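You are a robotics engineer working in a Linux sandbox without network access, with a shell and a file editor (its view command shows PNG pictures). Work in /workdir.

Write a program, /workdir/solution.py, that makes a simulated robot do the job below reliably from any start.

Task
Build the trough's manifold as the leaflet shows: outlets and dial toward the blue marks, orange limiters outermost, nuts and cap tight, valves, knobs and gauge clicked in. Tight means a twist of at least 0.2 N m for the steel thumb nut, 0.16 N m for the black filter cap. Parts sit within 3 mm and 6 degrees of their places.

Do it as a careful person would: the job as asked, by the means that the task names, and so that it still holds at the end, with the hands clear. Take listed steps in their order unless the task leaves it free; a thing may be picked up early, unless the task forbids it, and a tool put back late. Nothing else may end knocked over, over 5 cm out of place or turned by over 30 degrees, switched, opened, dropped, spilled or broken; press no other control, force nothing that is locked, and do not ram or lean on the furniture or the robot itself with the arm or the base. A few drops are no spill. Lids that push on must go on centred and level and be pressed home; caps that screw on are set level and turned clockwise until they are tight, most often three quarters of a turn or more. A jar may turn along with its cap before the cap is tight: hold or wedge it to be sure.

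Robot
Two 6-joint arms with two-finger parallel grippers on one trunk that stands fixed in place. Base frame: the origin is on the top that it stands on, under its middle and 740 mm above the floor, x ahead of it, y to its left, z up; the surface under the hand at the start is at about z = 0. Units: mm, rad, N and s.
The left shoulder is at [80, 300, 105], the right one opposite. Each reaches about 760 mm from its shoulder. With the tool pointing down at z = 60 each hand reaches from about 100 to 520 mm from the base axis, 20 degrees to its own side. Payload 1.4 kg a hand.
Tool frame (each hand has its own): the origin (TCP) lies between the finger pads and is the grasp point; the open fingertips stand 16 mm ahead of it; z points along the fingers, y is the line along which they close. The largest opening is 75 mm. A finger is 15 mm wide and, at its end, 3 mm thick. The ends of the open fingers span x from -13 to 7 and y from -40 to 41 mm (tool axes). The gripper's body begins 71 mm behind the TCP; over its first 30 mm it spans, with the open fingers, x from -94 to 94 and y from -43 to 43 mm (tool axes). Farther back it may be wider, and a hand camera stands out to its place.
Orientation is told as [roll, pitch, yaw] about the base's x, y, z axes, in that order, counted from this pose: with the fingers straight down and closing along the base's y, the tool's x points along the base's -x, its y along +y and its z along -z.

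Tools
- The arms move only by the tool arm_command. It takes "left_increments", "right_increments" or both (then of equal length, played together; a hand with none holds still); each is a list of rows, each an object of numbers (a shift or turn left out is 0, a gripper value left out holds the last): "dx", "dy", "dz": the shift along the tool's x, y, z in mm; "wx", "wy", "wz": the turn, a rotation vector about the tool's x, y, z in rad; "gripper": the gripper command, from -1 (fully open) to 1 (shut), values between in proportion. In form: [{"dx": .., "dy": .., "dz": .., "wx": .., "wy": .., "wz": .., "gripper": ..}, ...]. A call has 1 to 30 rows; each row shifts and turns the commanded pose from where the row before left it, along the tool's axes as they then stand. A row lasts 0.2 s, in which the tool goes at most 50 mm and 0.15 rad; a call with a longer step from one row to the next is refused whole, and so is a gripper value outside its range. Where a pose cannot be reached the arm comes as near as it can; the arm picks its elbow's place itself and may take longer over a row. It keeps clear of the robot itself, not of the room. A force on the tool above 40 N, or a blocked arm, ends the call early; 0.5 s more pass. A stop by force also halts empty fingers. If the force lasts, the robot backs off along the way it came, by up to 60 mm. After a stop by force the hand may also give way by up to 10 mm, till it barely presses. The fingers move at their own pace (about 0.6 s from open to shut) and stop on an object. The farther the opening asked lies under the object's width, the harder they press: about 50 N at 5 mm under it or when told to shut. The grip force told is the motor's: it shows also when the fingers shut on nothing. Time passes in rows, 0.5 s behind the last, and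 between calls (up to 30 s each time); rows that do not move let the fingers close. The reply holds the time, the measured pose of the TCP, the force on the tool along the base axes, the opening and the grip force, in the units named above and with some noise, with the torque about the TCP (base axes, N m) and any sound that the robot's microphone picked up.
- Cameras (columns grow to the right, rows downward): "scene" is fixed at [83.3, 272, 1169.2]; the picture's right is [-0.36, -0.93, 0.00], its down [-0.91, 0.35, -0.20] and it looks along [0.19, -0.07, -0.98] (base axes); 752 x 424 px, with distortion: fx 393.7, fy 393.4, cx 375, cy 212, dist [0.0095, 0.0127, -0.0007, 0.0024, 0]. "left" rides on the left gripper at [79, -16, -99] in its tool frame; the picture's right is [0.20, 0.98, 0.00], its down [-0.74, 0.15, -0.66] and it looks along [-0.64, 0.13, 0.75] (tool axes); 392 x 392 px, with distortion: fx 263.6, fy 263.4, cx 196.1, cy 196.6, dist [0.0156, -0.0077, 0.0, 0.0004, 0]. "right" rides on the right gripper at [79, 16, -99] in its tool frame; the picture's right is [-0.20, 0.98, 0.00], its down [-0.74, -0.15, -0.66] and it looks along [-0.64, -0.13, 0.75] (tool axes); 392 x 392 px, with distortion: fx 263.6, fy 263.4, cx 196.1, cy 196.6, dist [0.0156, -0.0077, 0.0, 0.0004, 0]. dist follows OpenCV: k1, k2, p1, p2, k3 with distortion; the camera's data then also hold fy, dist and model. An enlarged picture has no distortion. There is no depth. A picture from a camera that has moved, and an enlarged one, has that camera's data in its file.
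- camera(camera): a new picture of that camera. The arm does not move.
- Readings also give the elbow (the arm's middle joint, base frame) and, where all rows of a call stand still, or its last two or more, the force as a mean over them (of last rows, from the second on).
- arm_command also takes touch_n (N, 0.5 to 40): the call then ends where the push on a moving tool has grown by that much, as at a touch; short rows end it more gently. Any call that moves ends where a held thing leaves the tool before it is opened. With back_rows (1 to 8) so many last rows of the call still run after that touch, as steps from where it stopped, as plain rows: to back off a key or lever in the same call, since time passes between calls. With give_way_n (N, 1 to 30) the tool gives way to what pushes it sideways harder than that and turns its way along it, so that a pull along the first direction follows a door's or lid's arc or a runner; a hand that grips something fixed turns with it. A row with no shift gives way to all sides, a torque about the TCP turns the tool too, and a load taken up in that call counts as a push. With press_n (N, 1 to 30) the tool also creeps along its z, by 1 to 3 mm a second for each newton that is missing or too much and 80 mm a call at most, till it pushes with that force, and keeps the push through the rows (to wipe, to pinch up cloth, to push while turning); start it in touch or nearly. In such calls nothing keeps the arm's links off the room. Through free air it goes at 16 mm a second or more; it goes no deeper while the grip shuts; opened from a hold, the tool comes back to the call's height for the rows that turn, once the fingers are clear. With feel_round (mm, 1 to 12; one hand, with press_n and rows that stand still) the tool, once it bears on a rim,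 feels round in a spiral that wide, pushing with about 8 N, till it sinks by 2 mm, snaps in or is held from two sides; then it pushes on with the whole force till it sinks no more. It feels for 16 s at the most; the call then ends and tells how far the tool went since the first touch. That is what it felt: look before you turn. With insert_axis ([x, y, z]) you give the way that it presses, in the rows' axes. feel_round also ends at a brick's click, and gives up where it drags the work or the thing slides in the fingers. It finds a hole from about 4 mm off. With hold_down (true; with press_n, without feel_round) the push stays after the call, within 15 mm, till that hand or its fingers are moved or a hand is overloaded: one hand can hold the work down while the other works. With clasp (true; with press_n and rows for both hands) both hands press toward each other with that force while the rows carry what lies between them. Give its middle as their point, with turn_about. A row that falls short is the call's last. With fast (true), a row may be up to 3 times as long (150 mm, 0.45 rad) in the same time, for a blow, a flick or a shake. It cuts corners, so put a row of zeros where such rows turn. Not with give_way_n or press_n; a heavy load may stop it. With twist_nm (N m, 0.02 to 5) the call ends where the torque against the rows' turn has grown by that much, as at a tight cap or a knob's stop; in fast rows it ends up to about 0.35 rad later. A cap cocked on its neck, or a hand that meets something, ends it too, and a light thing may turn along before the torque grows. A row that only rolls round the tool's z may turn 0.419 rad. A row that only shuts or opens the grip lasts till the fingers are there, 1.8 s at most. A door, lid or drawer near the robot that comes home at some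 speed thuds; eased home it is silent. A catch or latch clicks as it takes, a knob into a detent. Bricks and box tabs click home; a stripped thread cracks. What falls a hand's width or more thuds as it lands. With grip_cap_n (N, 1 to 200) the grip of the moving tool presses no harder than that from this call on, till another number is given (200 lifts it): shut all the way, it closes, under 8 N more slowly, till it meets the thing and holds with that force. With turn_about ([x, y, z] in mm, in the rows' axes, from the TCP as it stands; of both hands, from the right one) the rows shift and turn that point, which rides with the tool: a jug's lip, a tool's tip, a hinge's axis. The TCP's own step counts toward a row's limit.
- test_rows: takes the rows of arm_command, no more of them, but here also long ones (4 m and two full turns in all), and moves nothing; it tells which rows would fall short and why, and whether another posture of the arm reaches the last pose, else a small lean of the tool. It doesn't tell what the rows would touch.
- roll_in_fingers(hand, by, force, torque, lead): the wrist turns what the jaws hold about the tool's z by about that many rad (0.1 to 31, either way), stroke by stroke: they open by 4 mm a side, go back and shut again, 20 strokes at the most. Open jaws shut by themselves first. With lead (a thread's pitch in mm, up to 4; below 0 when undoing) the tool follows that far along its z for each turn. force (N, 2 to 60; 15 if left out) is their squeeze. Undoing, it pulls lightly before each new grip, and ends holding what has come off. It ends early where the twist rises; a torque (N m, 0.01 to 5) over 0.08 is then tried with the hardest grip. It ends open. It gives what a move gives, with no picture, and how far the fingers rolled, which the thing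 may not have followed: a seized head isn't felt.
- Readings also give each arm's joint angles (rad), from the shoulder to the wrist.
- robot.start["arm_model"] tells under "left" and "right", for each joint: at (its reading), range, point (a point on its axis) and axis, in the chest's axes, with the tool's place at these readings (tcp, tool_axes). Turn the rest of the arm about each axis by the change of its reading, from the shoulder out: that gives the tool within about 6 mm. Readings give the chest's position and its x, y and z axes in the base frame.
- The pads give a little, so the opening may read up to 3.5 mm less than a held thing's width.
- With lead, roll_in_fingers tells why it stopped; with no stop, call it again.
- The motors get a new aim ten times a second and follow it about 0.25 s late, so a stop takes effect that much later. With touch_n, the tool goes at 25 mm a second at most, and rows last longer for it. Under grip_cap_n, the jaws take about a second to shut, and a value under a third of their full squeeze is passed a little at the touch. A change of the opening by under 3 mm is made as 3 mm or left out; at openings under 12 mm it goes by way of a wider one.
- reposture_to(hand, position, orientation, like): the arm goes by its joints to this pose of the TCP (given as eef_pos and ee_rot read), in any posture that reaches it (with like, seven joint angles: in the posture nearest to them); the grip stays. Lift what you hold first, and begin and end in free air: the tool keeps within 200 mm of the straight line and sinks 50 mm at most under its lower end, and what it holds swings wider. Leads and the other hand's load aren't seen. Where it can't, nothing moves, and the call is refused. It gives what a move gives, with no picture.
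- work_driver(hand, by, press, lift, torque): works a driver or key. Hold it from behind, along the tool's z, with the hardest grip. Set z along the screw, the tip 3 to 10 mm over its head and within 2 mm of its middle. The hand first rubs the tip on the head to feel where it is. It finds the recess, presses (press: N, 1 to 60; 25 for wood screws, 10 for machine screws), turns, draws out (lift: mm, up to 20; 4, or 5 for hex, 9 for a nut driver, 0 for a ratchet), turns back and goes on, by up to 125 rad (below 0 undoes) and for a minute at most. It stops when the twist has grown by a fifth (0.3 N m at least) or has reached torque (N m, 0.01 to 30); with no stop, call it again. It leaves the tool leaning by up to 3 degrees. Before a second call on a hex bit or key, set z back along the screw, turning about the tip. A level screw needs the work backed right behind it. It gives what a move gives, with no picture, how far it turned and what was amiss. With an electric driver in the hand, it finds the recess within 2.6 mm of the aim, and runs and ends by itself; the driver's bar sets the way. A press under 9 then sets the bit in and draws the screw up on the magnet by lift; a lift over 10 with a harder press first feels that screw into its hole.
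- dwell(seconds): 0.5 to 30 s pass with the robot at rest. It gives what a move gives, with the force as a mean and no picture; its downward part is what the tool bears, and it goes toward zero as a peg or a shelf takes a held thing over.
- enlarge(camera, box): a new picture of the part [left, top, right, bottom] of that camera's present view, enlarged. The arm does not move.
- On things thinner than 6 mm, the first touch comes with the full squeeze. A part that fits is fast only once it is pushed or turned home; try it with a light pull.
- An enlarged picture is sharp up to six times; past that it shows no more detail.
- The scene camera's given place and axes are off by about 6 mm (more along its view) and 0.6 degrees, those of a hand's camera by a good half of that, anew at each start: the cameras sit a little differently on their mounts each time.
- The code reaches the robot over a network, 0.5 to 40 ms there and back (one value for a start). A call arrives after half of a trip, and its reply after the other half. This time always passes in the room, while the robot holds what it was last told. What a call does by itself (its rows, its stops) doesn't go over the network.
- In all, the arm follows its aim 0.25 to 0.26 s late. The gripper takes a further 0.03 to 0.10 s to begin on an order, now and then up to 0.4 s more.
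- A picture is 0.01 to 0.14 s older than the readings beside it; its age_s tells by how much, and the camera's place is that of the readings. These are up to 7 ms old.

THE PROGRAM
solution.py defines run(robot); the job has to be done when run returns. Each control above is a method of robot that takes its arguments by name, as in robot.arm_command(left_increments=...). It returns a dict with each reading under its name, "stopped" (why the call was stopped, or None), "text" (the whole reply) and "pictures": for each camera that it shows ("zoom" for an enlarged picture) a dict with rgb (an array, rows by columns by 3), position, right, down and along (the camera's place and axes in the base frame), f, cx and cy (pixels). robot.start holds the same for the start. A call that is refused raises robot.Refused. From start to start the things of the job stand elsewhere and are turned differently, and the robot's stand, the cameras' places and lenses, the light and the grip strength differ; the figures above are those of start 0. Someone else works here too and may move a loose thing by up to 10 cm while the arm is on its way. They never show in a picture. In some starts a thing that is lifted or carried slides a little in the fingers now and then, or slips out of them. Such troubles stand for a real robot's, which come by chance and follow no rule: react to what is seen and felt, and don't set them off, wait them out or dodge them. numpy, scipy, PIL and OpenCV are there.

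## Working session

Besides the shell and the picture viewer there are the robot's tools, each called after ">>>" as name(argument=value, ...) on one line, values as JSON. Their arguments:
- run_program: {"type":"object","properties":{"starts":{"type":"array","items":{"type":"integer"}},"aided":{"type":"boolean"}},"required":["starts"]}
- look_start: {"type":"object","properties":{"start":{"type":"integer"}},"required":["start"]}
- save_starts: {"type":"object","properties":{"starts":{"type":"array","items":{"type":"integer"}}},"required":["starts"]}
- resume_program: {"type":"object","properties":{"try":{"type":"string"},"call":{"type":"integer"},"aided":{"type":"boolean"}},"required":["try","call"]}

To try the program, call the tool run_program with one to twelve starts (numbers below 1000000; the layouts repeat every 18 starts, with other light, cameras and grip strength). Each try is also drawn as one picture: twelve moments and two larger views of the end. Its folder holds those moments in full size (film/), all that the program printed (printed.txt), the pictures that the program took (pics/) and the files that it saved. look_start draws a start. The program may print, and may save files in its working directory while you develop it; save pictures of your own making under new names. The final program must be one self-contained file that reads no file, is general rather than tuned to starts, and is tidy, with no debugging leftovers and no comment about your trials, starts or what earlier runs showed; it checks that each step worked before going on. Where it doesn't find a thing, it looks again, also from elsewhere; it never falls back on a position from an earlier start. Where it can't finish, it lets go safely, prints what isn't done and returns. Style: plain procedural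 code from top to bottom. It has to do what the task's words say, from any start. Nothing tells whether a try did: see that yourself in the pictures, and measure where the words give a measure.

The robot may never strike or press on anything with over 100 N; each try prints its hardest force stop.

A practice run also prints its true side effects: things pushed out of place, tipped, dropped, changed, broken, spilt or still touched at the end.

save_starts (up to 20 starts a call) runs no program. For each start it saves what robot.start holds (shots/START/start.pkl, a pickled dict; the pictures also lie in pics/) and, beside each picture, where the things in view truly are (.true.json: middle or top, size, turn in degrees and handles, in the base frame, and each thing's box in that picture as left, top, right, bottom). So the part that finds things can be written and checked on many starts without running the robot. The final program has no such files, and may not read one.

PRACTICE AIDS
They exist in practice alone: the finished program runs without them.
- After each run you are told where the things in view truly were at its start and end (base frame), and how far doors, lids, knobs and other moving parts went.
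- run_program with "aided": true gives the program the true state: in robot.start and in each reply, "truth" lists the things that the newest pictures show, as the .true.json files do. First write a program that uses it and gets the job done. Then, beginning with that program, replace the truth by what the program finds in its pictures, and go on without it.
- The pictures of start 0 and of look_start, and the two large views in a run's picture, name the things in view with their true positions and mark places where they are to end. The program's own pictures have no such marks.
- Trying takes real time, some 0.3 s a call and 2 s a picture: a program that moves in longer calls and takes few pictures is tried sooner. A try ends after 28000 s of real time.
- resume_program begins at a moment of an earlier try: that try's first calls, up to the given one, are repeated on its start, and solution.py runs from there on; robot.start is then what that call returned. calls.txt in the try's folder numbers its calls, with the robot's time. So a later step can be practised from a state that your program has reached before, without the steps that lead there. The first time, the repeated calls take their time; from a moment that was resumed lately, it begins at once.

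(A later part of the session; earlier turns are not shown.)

View /workdir/runs/041_start246/film.png

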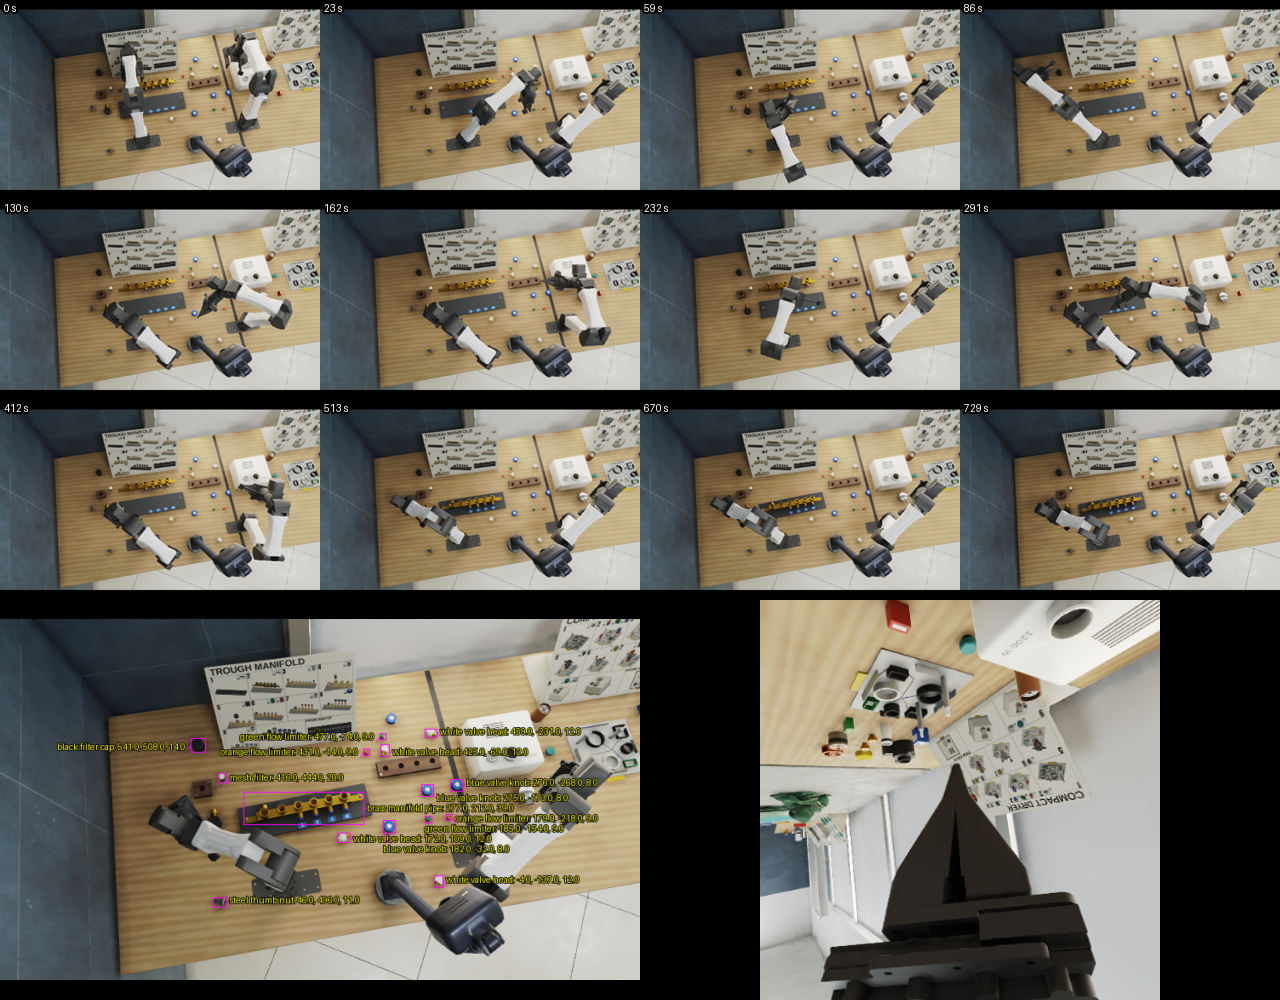

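```bash
cd /workdir; free -m; nproc; cat /sys/fs/cgroup/memory.max /sys/fs/cgroup/memory.peak /sys/fs/cgroup/memory.events 2>/dev/null; cat /sys/fs/cgroup/cpu.max; df -h /workdir /tmp; ps aux --sort=-rss | head; sed -n 520,575p runs/041_start246/calls.txt | awk '{printf "%s %s %s | ", $1,$2,$4}'
```

```text
               total        used        free      shared  buff/cache   available
Mem:            3984         438        3522          13         295        3546
Swap:              0           0           0
2
Filesystem      Size  Used Avail Use% Mounted on
/dev/vda        252G   15G   67G  18% /
/dev/vda        252G   15G   67G  18% /
USER       PID %CPU %MEM    VSZ   RSS TTY      STAT START   TIME COMMAND
root         1  1.0  0.4  69196 16756 ?        S<Ll 00:18  13:20 /process_api --firecracker-init --addr 0.0.0.0:2024 --max-ws-buffer-size 32768 --block-local-connections --log-vsock-port 5002 --control-vsock-port 5001 --listen-vsock-port 2024 --tcp-readiness-only --auth-required
agent    12945  0.0  0.1   7112  4232 ?        R    21:12   0:00 ps aux --sort=-rss
agent      444  0.0  0.0   6192  3668 ?        Ss   00:18   0:01 bash /dev/fd/3
agent    12937  0.0  0.0   6192  3404 ?        S    21:12   0:00 bash /dev/fd/3
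agent    12946  0.0  0.0   7696  3224 ?        S    21:12   0:00 head
agent    12938  0.0  0.0   5932  2980 ?        S    21:12   0:00 bash /dev/fd/3
root         2  0.0  0.0      0     0 ?        S    00:18   0:00 [kthreadd]
520 547.0 arm_command | 521 552.5 arm_command | 522 558.0 arm_command | 523 558.9 arm_command | 524 560.2 arm_command | 525 561.5 arm_command | 526 561.7 enlarge | 527 562.1 enlarge | 528 563.1 arm_command | 529 566.0 arm_command | 530 566.2 enlarge | 531 566.6 enlarge | 532 567.7 arm_command | 533 570.6 arm_command | 534 572.8 arm_command | 535 574.1 arm_command | 536 579.6 arm_command | 537 585.2 arm_command | 538 586.5 arm_command | 539 587.8 arm_command | 540 588.0 enlarge | 541 588.5 enlarge | 542 589.5 arm_command | 543 592.4 arm_command | 544 592.6 enlarge | 545 593.1 enlarge | 546 594.1 arm_command | 547 597.0 arm_command | 548 597.9 arm_command | 549 600.8 arm_command | 550 602.9 arm_command | 551 604.2 arm_command | 552 609.7 arm_command | 553 615.2 arm_command | 554 616.5 arm_command | 555 617.8 arm_command | 556 618.1 enlarge | 557 618.5 enlarge | 558 619.7 arm_command | 559 622.6 arm_command | 560 622.8 enlarge | 561 623.2 enlarge | 562 624.2 arm_command | 563 627.1 arm_command | 564 628.7 arm_command | 565 629.5 arm_command | 566 630.9 arm_command | 567 636.4 arm_command | 568 642.5 arm_command | 569 643.4 arm_command | 570 644.5 arm_command | 571 645.8 arm_command | 572 646.0 enlarge | 573 646.5 enlarge | 574 647.5 arm_command | 575 650.4 arm_command | cat: /sys/fs/cgroup/cpu.max: No such file or directory
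```

```bash
cd /workdir; cat src/p3_see.py
```

```text
# ---------------------------------------------------------------- shapes

def lathe(colour, corners, marks=(), hidden=(), place=(0, 0, 0), axes=np.eye(3), bore=0):
    """A round piece, from its corners as (height, radius).

    Each corner shows as a circle, but for those numbered in hidden; marks are further circles.
    """
    rings = [corner for i, corner in enumerate(corners) if i not in hidden] + list(marks)
    z, r = np.array(corners, float).T
    return Record(colour=colour, z=z, r=r, rings=np.array(rings, float).reshape(-1, 2), bore=bore,
                  p=np.array(place, float), R=axes)


def shape(pieces, lines=(), boxes=()):
    """Round pieces, straight edges (pairs of points) and solid boxes (pairs of corners)."""
    return Record(pieces=pieces, lines=np.array(lines, float).reshape(-1, 2, 3),
                  boxes=np.array(boxes, float).reshape(-1, 2, 3))


def joined(placed, reach=np.inf):
    """One shape from several placed ones, without the pieces that lie out of reach of its origin."""
    pieces = [Record(**dict(vars(piece), p=p + R @ piece.p, R=R @ piece.R))
              for form, p, R in placed for piece in form.pieces]
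    return shape([piece for piece in pieces if length(piece.p[:2]) < reach],
                 np.vstack([p + form.lines @ R.T for form, p, R in placed]),
                 np.vstack([p + form.boxes for form, p, _ in placed]))


def is_inside(form, points, depth=0.25):
    inside = np.zeros(points.shape[:-1], bool)
    for piece in form.pieces:
        x, y, z = np.moveaxis((points - piece.p) @ piece.R, -1, 0)
        out = x * x + y * y
        near = (out < (piece.r.max() - depth) ** 2) & (out >= piece.bore ** 2)
        radius = np.minimum(np.interp(z[near] - depth, piece.z, piece.r, 0, 0),
                            np.interp(z[near] + depth, piece.z, piece.r, 0, 0))
        inside[near] |= np.sqrt(out[near]) < radius - depth
    for low, high in form.boxes:
        inside |= ((points > low + depth) & (points < high - depth)).all(-1)
    return inside


def in_fingers(points, width, margin):
    """Whether points, given in the tool's axes, lie in a finger."""
    x, z, out = points[..., 0], points[..., 2], abs(points[..., 1]) - width / 2
    thick = np.interp(z, [-75, -52, -9, 16], [24, 22, 8, 3])
    back = np.interp(z, [-56, -42, 16], [-96, -60, -8])
    return ((z < 16 + margin) & (z > -75) & (x < 7 + margin) & (x > back - margin)
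            & (out > -margin) & (out < thick + margin))


def edges_of(form, eye, spacing):
    """Points on the edges of a shape as seen from eye, with the edges' directions."""
    points, directions = [], []
    stretches = list(form.lines)
    for piece in form.pieces:
        for z, r in piece.rings:
            count = int(np.clip(2 * np.pi * r / spacing, 12, 72))
            frames = piece.R @ rot(2, np.arange(count) * 2 * np.pi / count)
            points.append(piece.p + frames @ [r, 0, z])
            directions.append(frames[:, :, 1])
        local = (eye - piece.p) @ piece.R
        for z0, z1, r0, r1 in zip(piece.z, piece.z[1:], piece.r, piece.r[1:]):
            if z1 - z0 > 2.5 and r0 == r1 and length(local[:2]) > 1.5 * r0:
                for side in (1, -1):
                    frame = piece.R @ rot(2, heading(local) + side * np.arccos(r0 / length(local[:2])))
                    stretches.append([piece.p + frame @ [r0, 0, z0], piece.p + frame @ [r0, 0, z1]])
    for a, b in stretches:
        count = int(np.clip(length(b - a) / spacing, 2, 60))
        points.append(a + (np.arange(count)[:, None] + 0.5) / count * (b - a))
        directions.append(np.tile(unit(b - a), (count, 1)))
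    return np.vstack(points), np.vstack(directions)


# ---------------------------------------------------------------- pictures

def camera_pose(arm, q, errors=None):
    """The true pose of a hand's camera when the motors read q."""
    foot, errors = (arm, arm.errors) if errors is None else (footing(arm, errors), errors)
    p, R = tool_pose(foot, true_angles(arm, q, errors))
    return p + R @ (arm.mount_p + errors[12:15]), R @ turn(errors[15:18]) @ arm.mount_R


def picture_axes(picture):
    left, _, right = np.linalg.svd(np.array([picture["right"], picture["down"], picture["along"]]).T)
    return left @ right


def slopes_of(rgb, blur):
    smooth = cv2.GaussianBlur(np.log(rgb.astype(np.float32) + 25), (0, 0), blur)
    return [cv2.Sobel(smooth, cv2.CV_32F, 1 - k, k, ksize=3) / 8 for k in (0, 1)]


def hues_of(rgb):
    """Redness and blueness against green, and brightness, on a log scale."""
    red, green, blue = np.moveaxis(np.log(rgb.astype(np.float32) + 8), -1, 0)
    return np.stack([red - green, blue - green, green], -1)


def learn_wood(view):
    """Notes the bench top's colour in this camera; all other colours are judged against it."""
    hues = hues_of(view.rgb[::4, ::4]).reshape(-1, 3)
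    view.arm.wood_pixels.append(hues[(abs(hues[:, :2] - [0.23, -0.48]) < [0.17, 0.27]).all(1)])
    pixels = np.vstack(view.arm.wood_pixels)
    if len(pixels) > 500:
        view.arm.wood = np.median(pixels, 0)


def colours_of(arm, rgb):
    """For each colour, how well each pixel has it, from 0 to 1."""
    red, blue, light = np.moveaxis(hues_of(rgb) - np.float32(arm.wood), -1, 0)

    def ramp(value, none, full):
        return np.clip((value - none) / (full - none), 0, 1)

    sky = ramp(blue - red, 0.8, 1.05) * ramp(red, -0.25, -0.35) * ramp(blue, 0.3, 0.45)
    grey = ramp(blue, 0.12, 0.28) * ramp(red, 0.08, -0.02) * ramp(red, -0.65, -0.5) * (1 - sky)
    maps = {"blue": sky,
            "green": ramp(red, -0.35, -0.55) * ramp(blue, 0.3, 0.18),
            "orange": ramp(red, 0.22, 0.36) * ramp(blue, -0.85, -0.65) * ramp(light, -1.5, -1.2),
            "brass": ramp(blue, -0.25, -0.55) * ramp(red, 0.7, 0.5) * ramp(red, -0.4, -0.3),
            "white": grey * ramp(light, -0.6, -0.1), "black": grey * ramp(light, -0.15, -0.5), "grey": grey}
    maps.update(bright=np.maximum(maps["green"], maps["orange"]), hole=ramp(light, -1.2, -1.8))
    return maps


def view_of(arm, picture):
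    """A picture without distortion, with the true pose of its camera."""
    rgb, f = picture["rgb"], picture["f"]
    if picture.get("dist") is not None:
        ideal = np.array([[f, 0, picture["cx"]], [0, f, picture["cy"]], [0, 0, 1]])
        rgb = cv2.undistort(rgb, ideal, np.array(picture["dist"], float))
    R = picture_axes(picture) @ arm.mount_R.T
    view = Record(arm=arm, rgb=rgb, f=f, centre=np.array([picture["cx"], picture["cy"]]) - 0.5,
                  read=solve(arm.told, np.array(picture["position"]) - R @ arm.mount_p, R), width=arm.width)
    view.slope, view.small, view.range = slopes_of(rgb, 1.0), {}, 300
    place_view(view)
    return view


def place_view(view):
    view.p, view.R = camera_pose(view.arm, view.read)
    view.tool_p, view.tool_R = tool_pose(view.arm, true_angles(view.arm, view.read))


def photo(arm):
    view = view_of(arm, world.robot.camera(camera=arm.name)["pictures"][arm.name])
    learn_wood(view)
    return view


def close_up(arm, point, radius):
    """An enlarged picture of what lies within radius of a point."""
    p, R = camera_pose(arm, arm.read)
    local = (point - p) @ R
    half = float(np.clip(arm.f * radius * length(local) / local[2] ** 2, 30, 190))
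    u, v = np.clip(arm.centre + arm.f * local[:2] / local[2], half, 392 - half).tolist()
    reply = world.robot.enlarge(camera=arm.name, box=[u - half, v - half, u + half, v + half])
    view = view_of(arm, reply["pictures"]["zoom"])
    view.range = length(local)
    return view


def project(view, points):
    local = (points - view.p) @ view.R
    return view.centre + view.f * local[..., :2] / np.maximum(local[..., 2:], 1)


def in_picture(view, pixels):
    return ((pixels > 3) & (pixels < np.array(view.rgb.shape[1::-1]) - 4)).all(-1)


def behind_fingers(view, points, margin=1.5):
    """Whether a finger stands between the camera and these points."""
    eye, local = (view.p - view.tool_p) @ view.tool_R, (points - view.tool_p) @ view.tool_R
    reach = np.minimum(length(local - eye) - 2 * margin - 1, 200)[..., None, None]
    rays = eye + unit(local - eye)[..., None, :] * (60 + (reach - 60) * np.linspace(0, 1, 48)[:, None])
    seen = (points - view.p) @ view.R
    return in_fingers(rays, view.width, margin).any(-1) | (seen[..., 1] > 0.35 * seen[..., 2])


def sample(image, pixels):
    pixels = pixels.astype(np.float32)
    return cv2.remap(image, pixels[..., 0], pixels[..., 1], cv2.INTER_LINEAR,
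                     borderMode=cv2.BORDER_REPLICATE)


# ---------------------------------------------------------------- fitting shapes to pictures

def outline(view, form, p, R, covers=(), spacing=9):
    """The edges of a placed shape that a view should show: points, pixels and normals."""
    points, directions = edges_of(form, (view.p - p) @ R, spacing * view.range / view.f)
    points, directions = p + points @ R.T, directions @ R.T
    shown = in_picture(view, project(view, points))
    shown[shown] = ~behind_fingers(view, points[shown])
    screens = [(form, p, R, np.geomspace(0.6, 60, 26), 0.25)]
    screens += [(*cover, np.arange(1, 110, 2.0), -0.5) for cover in covers]
    for screen, screen_p, screen_R, steps, depth in screens:
        rays = points[shown, None] + unit(view.p - points[shown])[:, None] * steps[:, None]
        shown[shown] = ~is_inside(screen, (rays - screen_p) @ screen_R, depth).any(1)
    points, pixels = points[shown], project(view, points[shown])
    tangents = unit(project(view, points + 0.01 * directions[shown]) - pixels)
    return points, pixels, tangents[:, ::-1] * [1, -1]


def patches(view, form, p, R):
    """Pixels well within each round piece of a placed shape, with the piece's colour."""
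    found = []
    for piece in form.pieces:
        z = np.interp([0.1, 0.5, 0.9], [0, 1], piece.z[[0, -1]])
        rings = np.c_[0.8 * np.interp(z, piece.z, piece.r), 0 * z, z]
        points = piece.p + apply(rot(2, np.arange(8) * np.pi / 4)[:, None], rings).reshape(-1, 3) @ piece.R.T
        rays = points[:, None] + unit((view.p - p) @ R - points)[:, None] * np.arange(2, 50, 3)[:, None]
        points = points[~is_inside(shape([other for other in form.pieces if other is not piece]), rays).any(1)]
        points = p + points @ R.T
        pixels = project(view, points[~behind_fingers(view, points)])
        found.append((piece.colour, pixels[in_picture(view, pixels)]))
    return found


def edges_near(view, pixels, normals, reach):
    """Along each pixel's normal: where edges lie that run its way, and how clear they are."""
    steps = np.arange(-int(reach) - 2, int(reach) + 3)
    probes = pixels[:, None] + steps[:, None] * normals[:, None]
    gx, gy = (sample(slope, probes) for slope in view.slope)
    nx, ny = normals.T[:, :, None, None]
    across, along = length(gx * nx + gy * ny), length(gx * ny - gy * nx)
    before, here, after = across[:, :-2], across[:, 1:-1], across[:, 2:]
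    peaks = (here >= before) & (here > after) & (here > 0.015) & (here > 1.8 * along[:, 1:-1])
    places = steps[1:-1] + peaks * 0.5 * (before - after) / np.minimum(before - 2 * here + after, -1e-9)
    return places, peaks * here / (here + 0.03)


def small_maps(view, shrink):
    """A shrunk view: how strongly edges run in each of eight directions, and its colours."""
    if shrink not in view.small:
        rgb = cv2.resize(view.rgb, None, fx=1 / shrink, fy=1 / shrink, interpolation=cv2.INTER_AREA)
        gx, gy = slopes_of(rgb, 0.6)
        xx, xy, yy = (gx * gx).sum(2), (gx * gy).sum(2), (gy * gy).sum(2)
        strength = np.sqrt(xx + yy)
        ridge = np.maximum(strength - 0.8 * cv2.GaussianBlur(strength, (0, 0), 2), 0)
        ridge = ridge ** 2 / (ridge ** 2 + 0.03 ** 2)
        double_angle = np.arctan2(2 * xy, xx - yy)
        maps = colours_of(view.arm, rgb)
        for k in range(8):
            fitting = ridge * np.maximum(np.cos(double_angle - k * np.pi / 4), 0) ** 2
            fitting = cv2.GaussianBlur(fitting.astype(np.float32), (0, 0), 0.8)
            maps[k] = 1.5 * fitting - 0.7 * cv2.blur(fitting, (15, 15))
        view.small[shrink] = maps
    return view.small[shrink]


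def slide_search(view, form, p, R, within, covers):
    """Slides a shape over the picture by up to within mm; returns the best score and its place."""
    pixel_size = min((p - view.p) @ view.R[:, 2], view.range) / view.f
    shrink = int(np.clip(round(0.6 / pixel_size), 1, 8))
    _, pixels, normals = outline(view, form, p, R, covers, 3 * shrink)
    if len(pixels) < 12:
        return 0.0, p
    directions = np.rint(heading(normals) * 8 / np.pi).astype(int) % 8
    groups = [(k, pixels[directions == k], 1 / (len(pixels) + 10)) for k in range(8)]
    coloured = patches(view, form, p, R)
    groups += [(colour, some, 0.4 / (sum(len(group) for _, group in coloured) + 4)) for colour, some in coloured]
    n = int(min(within / pixel_size / shrink, 90)) + 1
    maps, total = small_maps(view, shrink), np.zeros((2 * n + 1, 2 * n + 1), np.float32)
    for key, some, weight in groups:
        padded = np.pad(maps[key] * np.float32(weight), ((n, n + 1), (n, n + 1)))
        for u, v in ((some + 0.5) / shrink).astype(int):
            total += padded[v:v + 2 * n + 1, u:u + 2 * n + 1]
    v, u = np.unravel_index(total.argmax(), total.shape)
    return total[v, u], p + view.R[:, :2] @ [u - n, v - n] * shrink * pixel_size


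def refine(view, form, p, R, prior, spread, covers, slack):
    """Draws a shape's outline onto the edges in a view, from up to about slack mm off.

    prior is the expected pose; spread tells how far the shape may be off it in x, y, z and in its turn.
    Returns the pose, and the share and the number of outline points that were met.
    """
    stiffness = np.diag(1 / np.square(spread))
    pixel_size = view.range / view.f
    for blur in np.geomspace(np.clip(slack / pixel_size, 2, 12), 1, 6):
        points, pixels, normals = outline(view, form, p, R, covers, max(7, 2 * blur))
        if len(points) < 10:
            return Record(p=p, R=R, share=0.0, count=0)
        local = (points - view.p) @ view.R
        inward = -(normals * local[:, :2]).sum(1) / local[:, 2]
        pull = np.c_[normals, inward] * view.f / local[:, 2:] @ view.R.T
        slopes = np.c_[pull, np.cross(points - p, pull)]
        places, clearness = edges_near(view, pixels, normals, 2.5 * blur)
        crowded = (length(pixels[:, None] - pixels) < 6) & (abs(normals @ normals.T) > 0.8)
        counts = 1 / crowded.sum(1)
        off, step = np.r_[prior[0] - p, turn_vector(prior[1] @ R.T)], np.zeros(6)
        for _ in range(8):
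            weights = clearness * np.exp(-0.5 * np.square((places - (slopes @ step)[:, None]) / blur))
            weights *= (counts / blur ** 2 / (weights.sum(1) + 0.25))[:, None]
            certainty = slopes.T * weights.sum(1) @ slopes
            step = np.linalg.solve(certainty + stiffness, slopes.T @ (weights * places).sum(1) + stiffness @ off)
        p, R = p + step[:3], turn(step[3:]) @ R
    met = counts[((abs(places - (slopes @ step)[:, None]) < 1.4) & (clearness > 0)).any(1)].sum()
    return Record(p=p, R=R, share=met / (counts.sum() + 5), count=met)


def colour_share(view, form, p, R):
    """How much of a placed shape has its colours in the view."""
    maps = small_maps(view, 2)
    values = [sample(maps[colour], (some[None] + 0.5) / 2 - 0.5)[0]
              for colour, some in patches(view, form, p, R) if len(some)]
    return float(np.concatenate(values).mean()) if values else 0.0


def find_shape(view, form, poses, within, spread, covers=()):
    """The best fit of a shape within so many mm of any of the given poses."""
    slid = sorted((slide_search(view, form, p, R, within, covers) + (p, R) for p, R in poses),
                  key=lambda found: -found[0])
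    starts = [(start, p, R, slack) for score, start, p, R in slid[:3] for slack in (1.2, 0.6)
              if score > 0.7 * slid[0][0] or score == slid[0][0]]
    starts += [(p, p, R, 1.2) for p, R in poses if len(poses) == 1]
    fits = [refine(view, form, start, R, (p, R), spread, covers, slack) for start, p, R, slack in starts]
    best = max(fits, key=lambda fit: fit.share)
    best.colour = colour_share(view, form, best.p, best.R)
    return best
```

```bash
cd /workdir; cat src/p7_plan.py; cat dev/dry.py
```

```text
# ---------------------------------------------------------------- choosing grips

# For each kind: its width in the fingers, the squeeze, and how far up it the fingertips end from above.
GRIPS = {"limiter": (15.7, 25, 9), "knob": (35, 50, 4), "cap": (37, 24, 13), "filter": (19, 20, 26),
         "valve": (24, 50, 13), "nut": (25, 45, 19.5), "gauge": (40, 50, 34), "pipe": (24.6, 50, 31)}
# How far up its axis the fingers cross a part that lies, and how far past the axis their tips go.
CROSSING = {"limiter": (12, 2), "knob": (10, 4), "cap": (18, 5.5), "filter": (28, 3),
            "valve": (19, 5.5), "nut": (27.5, 5.5), "gauge": (42, 5.5)}
GAUGE_THICK, HOVER = 21.4, 42


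def grip_at(point, lean, depth, width, cost, frame=np.eye(3)):
    """The tool's pose in a part's axes, its fingertips by depth past a point; lean 0 comes from above."""
    R = frame @ rot(1, -np.radians(lean)) @ DOWN
    return Record(p=point + R[:, 2] * (depth - 16), R=R, width=width, least=width, play=16, cost=cost)


def flipped(grips):
    """The grips, and the same with the camera on the other side."""
    return grips + [Record(**dict(vars(g), R=g.R @ rot(2, np.pi))) for g in grips]


def grips_for(part):
    """The grips that suit the way in which a part rests."""
    kind, (width, _, tips), tall = part.kind, GRIPS[part.kind], SIZES[part.kind][0]
    if kind == "pipe":
        return [grip_at(np.array([0, OUTLET_Y[0], tips + abs(lean) / 7]), lean, 0, width,
                        0.9 * np.sin(yaw) ** 2 + abs(lean) / 60, rot(2, yaw))
                for yaw in np.radians(np.arange(0, 360, 15)) for lean in (0, -12, -24, 12, 24)]
    if is_upright(part.R):
        return [grip_at((tips + 5 + 5.5 * np.sin(np.radians(abs(lean)))) * Z, lean, 5, width, abs(lean) / 25)
                for lean in (0, -10, -20, -30, -38, -45, 10, 20, 30, 38, 45, 52)]
    crossing, depth = CROSSING[kind]
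    if is_upright(-part.R):
        width = 15 if kind == "nut" else width
        return flipped([grip_at((tall - crossing) * Z, lean, depth, width, 0) for lean in range(115, 156, 5)])
    if kind == "gauge" and abs(part.R[2, 1]) > 0.7:
        return flipped([grip_at(crossing * Z, lean, depth, GAUGE_THICK, 0, ON_RIM.T) for lean in range(35, 130, 5)])
    grips = [grip_at(crossing * Z, lean, depth, width, 0) for lean in range(35, 130, 5)]
    if kind == "gauge":
        grips += [grip_at(crossing * Z, lean, depth, width, 0.1, rot(0, spin))
                  for lean in range(45, 136, 15) for spin in (-0.9, -0.45, 0.45, 0.9)]
    else:
        grips += [grip_at(tall / 2 * Z, lean, 4.5, tall, 0.6, rot(0, np.pi / 2)) for lean in range(38, 143, 13)]
    return flipped(grips)


def rough_grips(part):
    """Random pinches from any side, which hold a part well enough to get it out of a tight place."""
    uniform, count, tall = world.random.uniform, 6000, SIZES[part.kind][0]
    turns = rot(2, uniform(-np.pi, np.pi, count)) @ rot(1, uniform(-1.3, 1.3, count))
    turns = part.R.T @ turns @ rot(0, uniform(-0.6, 0.6, count)) @ DOWN
    points, grips = edges_of(SHAPES[part.kind], 99 * Z, 4)[0], []
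    for R, (height, depth, spare) in zip(turns, uniform([0.15 * tall, 0, 0], [0.9 * tall, 5, 8], (count, 3))):
        across, skew = (points - height * Z) @ R[:, 1], min(abs(R[2, 1]), 1.5 * length(R[:2, 1]))
        p = height * Z + R[:, 1] * (across.max() + across.min()) / 2 + R[:, 2] * (depth - 16)
        grips.append(Record(p=p, R=R, width=np.ceil((np.ptp(across) + spare) / 2) * 2, least=10, play=7,
                            cost=2 * skew ** 2 + (5 - depth) / 12 + (8 - spare) / 16 + abs(height / tall - 0.6)))
    return grips


def is_upright(R):
    return R[2, 2] > 0.8


def has_fallen_over(part):
    """Whether a part has to be set on the bench another way up before it can be used."""
    return is_upright(-part.R) or RESTING[part.kind][0][0] == 0 and not is_upright(part.R)


def spun(p, R):
    """A pose, turned about its own z in steps, with no cost for any of them."""
    turns = R @ rot(2, np.radians(np.arange(0, 360, 10)))
    return Record(p=np.tile(p, (len(turns), 1)), R=turns, cost=np.zeros(len(turns)))


def only(p, R):
    return Record(p=p[None], R=R[None], cost=np.zeros(1))


def same_poses(part):
    """The poses that can't be told from the part's own."""
    if part.kind in ("pipe", "gauge"):
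        return only(part.p, part.R)
    if abs(part.R[2, 2]) > 0.8:
        return spun(part.p, part.R)
    spins = np.array([0, -0.18, 0.18, -0.36, 0.36])
    return Record(p=np.tile(part.p, (5, 1)), R=part.R @ rot(2, spins), cost=1.5 * abs(spins))


def sight_is_barred(arm, p, R):
    """For each tool pose, whether the leaflet hides the fingertips' place from the camera as the hand comes near."""
    tips, eye = p + 12 * R[..., 2], p + R @ (arm.mount_p - HOVER * Z)
    return room_gaps(np.linspace(tips, eye, 6)[1:]).min(0) < 0


def merits(arm, part, poses, grips, play):
    """For each pose of a part and each grip: how well the arm can come down to it, from above 0 to 3.

    After setbacks chance has a say in it, so that other grips get their turn.
    """
    merit = np.zeros((len(poses.p), len(grips)))
    for width in {g.width for g in grips}:
        some = [i for i, g in enumerate(grips) if g.width == width]
        p = poses.p[:, None] + apply(poses.R[:, None], [grips[i].p for i in some])
        R = poses.R[:, None] @ np.array([grips[i].R for i in some])
        q = solve(arm, p, R)
        margin = joint_margin(arm, q)
        good = margin > 0.025
        if good.any():
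            q = np.linspace(q[good], over(arm, q[good], HOVER), 3)
            gap = clearance(arm, q, width + play, skip=[part]).min(0)
            room = clearance(arm, q[0] - SHOULDER_JOINT * 0.02, width + play + 8, skip=[part])
            value = 1 + np.minimum(margin[good] / 0.25, (q[0, :, 2] - BENT) / 0.2).clip(-0.9, 1)
            value += np.minimum(room / 9, gap / 2.5).clip(0, 1) - sight_is_barred(arm, p[good], R[good])
            merit[np.ix_(np.arange(len(p)), some)] += np.bincount(np.flatnonzero(good), value * (gap > 0.8),
                                                                  good.size).reshape(good.shape)
    costs = poses.cost[:, None] + [g.cost for g in grips]
    costs = costs + world.unrest * (world.random.random(merit.shape) + world.random.random() - 0.5)
    return np.where(merit > 0, np.maximum(merit - costs, 0.01), 0)


def best_move(arm, part, starts, goals, grips):
    """The best way for an arm to take a part from one of the starts to one of the goals, or None."""
    taking = merits(arm, part, starts, grips, grips[0].play)
    usable = np.argsort(-taking.max(0))[:min(taking.any(0).sum(), 120)]
    if not len(usable):
        return None
    taking, grips = taking[:, usable], [grips[i] for i in usable]
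    setting = merits(arm, part, goals, grips, 8)
    if is_upright(goals.R[0]) and not is_upright(starts.R[0]):
        setting *= [abs(g.R[2, 1]) < 0.01 for g in grips]
    if goals.p[0, 2] > BOARD_TOP and part.kind in ("nut", "limiter"):
        setting *= np.interp([unit(g.p + g.R @ arm.mount_p)[2] for g in grips], [0.35, 0.6], [0.4, 1])
    merit = np.minimum(taking.max(0), setting.max(0)) * (0.7 + 0.05 * (taking.max(0) + setting.max(0)))
    if not merit.any():
        return None
    g = merit.argmax()
    i, j = taking[:, g].argmax(), setting[:, g].argmax()
    return Record(arm=arm, part=part, grip=grips[g], merit=merit[g],
                  start=(starts.p[i], starts.R[i]), goal=(goals.p[j], goals.R[j]))


def best_of(moves):
    return max(filter(None, moves), key=lambda move: move.merit, default=None)


def direct_move(part, goals):
    return best_of(best_move(arm, part, same_poses(part), goals, grips_for(part)) for arm in world.arms)


def free_spots(part):
    """Points of the bench with room for a part, the roomiest first."""
    points = GRID[::8, ::8].reshape(-1, 3)
    points = points[on_bench(points) & (points[:, 0] > 130)]
    room = np.minimum(block_gaps(points + 5 * Z, obstacles([part])), room_gaps(points + 99 * Z))
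    room = np.minimum(room, 70) - 0.12 * abs(np.min([length(points - arm.base) for arm in world.arms], 0) - 310)
    spots = []
    for i in np.argsort(-room):
        if room[i] > 22 and all(length(points[i] - spot) > 55 for spot in spots):
            spots.append(points[i])
    return spots


def rough_move(part):
    """A move that only gets a part out onto open bench, the same way up as it is, or None."""
    middle, grips = middle_of(part.kind, part.p, part.R), rough_grips(part)
    spots, turns = np.array(free_spots(part)[:10]), rot(2, np.arange(6) * np.pi / 3)
    places = spots[:, None] + apply(turns, part.p - middle * [1, 1, 0] - ground_under(middle) * Z)
    goals = Record(p=places.reshape(-1, 3), R=np.tile(turns @ part.R, (len(spots), 1, 1)),
                   cost=np.arange(6 * len(spots)) / 200)
    return best_of(best_move(arm, part, only(part.p, part.R), goals, grips) for arm in world.arms)


def relay_move(part, goals):
    """A move to a free spot on the bench from which the part can then be taken on, or None.

    A part that has fallen over is turned by nearly a quarter turn, and drops the rest of the way by itself.
    """
    starts, grips, best, ways = same_poses(part), grips_for(part), None, RESTING[part.kind]
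    able = [(arm, [g for g, fits in zip(grips, merits(arm, part, starts, grips, 16).any(0)) if fits])
            for arm in world.arms]
    tilt, height = ways[0]
    if has_fallen_over(part):
        tilt, height = (100, ways[1][1] + 4) if is_upright(-part.R) else (12, height + 3)
    for count, spot in enumerate(free_spots(part)[:40]):
        for p, R in resting_poses(part.kind, spot, tilt, height)[::2]:
            staged = Record(**dict(vars(part), p=p, R=R))
            move = best_of(best_move(arm, part, starts, same_poses(staged), some) for arm, some in able if some)
            if move and (best is None or move.merit > best.merit):
                world.parts[:] = [staged if other is part else other for other in world.parts]
                onward = move if is_upright(-part.R) else direct_move(staged, goals)
                world.parts[:] = [part if other is staged else other for other in world.parts]
                if onward:
                    move.merit = min(move.merit, onward.merit)
                    best = best_of([best, move])
        if best and best.merit > 2 - count / 20:
            break
    return best
"""dry run of the whole job on a survey state with perfect senses"""
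exec(open('/workdir/dev/h.py').read())
OUT=[]
def trace(*a):
    if a[0] in SIZES and len(a)>7: OUT.append(f'{a[0][:3]}:{a[1][0]}{a[2]}/{a[6]}>{a[7]}')
    if a[0]=='screw': OUT.append(f'sc{a[2][0]}{a[3]}')
    if a[0]=="gauge" and len(a)<8: OUT.append(f'g{a[1][0]}{a[4]},{a[3]}')
_print=print
def print(*a): OUT.append('!!'+' '.join(map(str,a)))
MINGAP=[]
def send(arm,aims,stride=45,opening=None):
    arm.aim=np.array(aims[-1]); arm.read=arm.aim.copy(); locate(arm)
    if opening is not None: arm.width=opening
def rest(s): pass
def settle(arm,q): pass
def set_opening(arm,o,squeeze=200): arm.width=o;arm.squeeze=0
def shut_on(arm,part,width,least=0): arm.width=width;arm.squeeze=30
def seen_at(arm,kind,p,R,*a,**k): return Record(p=p,R=R,share=1,colour=1,count=99)
def measure_held(arm): return True
def measure_site(arm,site,cover): site.doubt=1; return True
def poise(arm,p,R,h,w):
    q=solve(arm,p,R)
    if joint_margin(arm,q)<-0.01: raise Trouble('poise out of reach')
    send(arm,[motor_angles(arm,q-SHOULDER_JOINT*h/reach_of(arm,q))])
def lower_in(arm,site,depth):
    send(arm,[motor_angles(arm,solve(arm,arm.p+(site.p-held_pose(arm)[0])*[1,1,0]+(depths_in(arm,site).mean()-depth)*Z,arm.R))]); return depth
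def sink(arm,h,tries=3):
    send(arm,[motor_angles(arm,arm.q+SHOULDER_JOINT*(arm.p[2]-h)/reach_of(arm,arm.q))])
def turn_stroke(arm,part,p,yaws,lowest): p[2]=lowest; return 2
def press_home(arm,part): let_go(arm); check_standing(part,arm)
def find_dial(g): look_at(g.p + 42 * Z, 170, unit(0.8 * Z - g.R[:, 0] * np.sign(g.R[0, 0] + 1e-9)))
def find_shape(view,form,poses,*a,**k): return Record(p=poses[0][0],R=poses[0][1],share=1,colour=1,count=99)
def close_up(*a): return None
_lay=lay_down
def lay_down(arm,p,R):
    part=arm.held.part; _lay(arm,p,R); note_rest(part,p,R); OUT.append('+')
def search(part):
    note_rest(part,*part.was); return True
_lose=lose
def lose(part,last):
    if part.p is not None: part.was=part.p,part.R
    _lose(part,last)
def prepare(name):
    loadck(name)
    if not hasattr(world.arms[0],'told'):
        upgrade(); old=[p for p in world.parts if p.kind!='pipe']; allS=world.sightings
        for n in list(range(4,len(allS),16))+[len(allS)]:
            world.sightings=allS[:n]; calibrate(22)
        gather_parts(); A=[];B=[]
        for o in old:
            n=min([p for p in world.parts if p.kind==o.kind],key=lambda p:length(p.p-o.p)); A.append(o.p[:2]);B.append(n.p[:2])
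        A,B=np.array(A),np.array(B)
        x=least_squares(lambda x:(A@rot(2,x[2])[:2,:2].T+x[:2]-B).ravel(),np.zeros(3),loss='soft_l1').x
        for t in (world.board,world.bench,world.pipe): t.p=rot(2,x[2])@t.p+[*x[:2],0]; t.R=rot(2,x[2])@t.R
        world.parts.append(world.pipe)
if __name__=='__main__':
  for name in sys.argv[1:]:
    prepare(name); OUT.clear(); t0=time.time()
    for step in leaflet_steps():
        try: persist(do_step,step)
        except Trouble:
            OUT.append('FAILED '+step.kind); break
    _print(name,round(time.time()-t0),__import__('re').sub(r'(!![^!]*)\1+',r'\1(rep) ',' '.join(OUT))[:900],flush=True)
```

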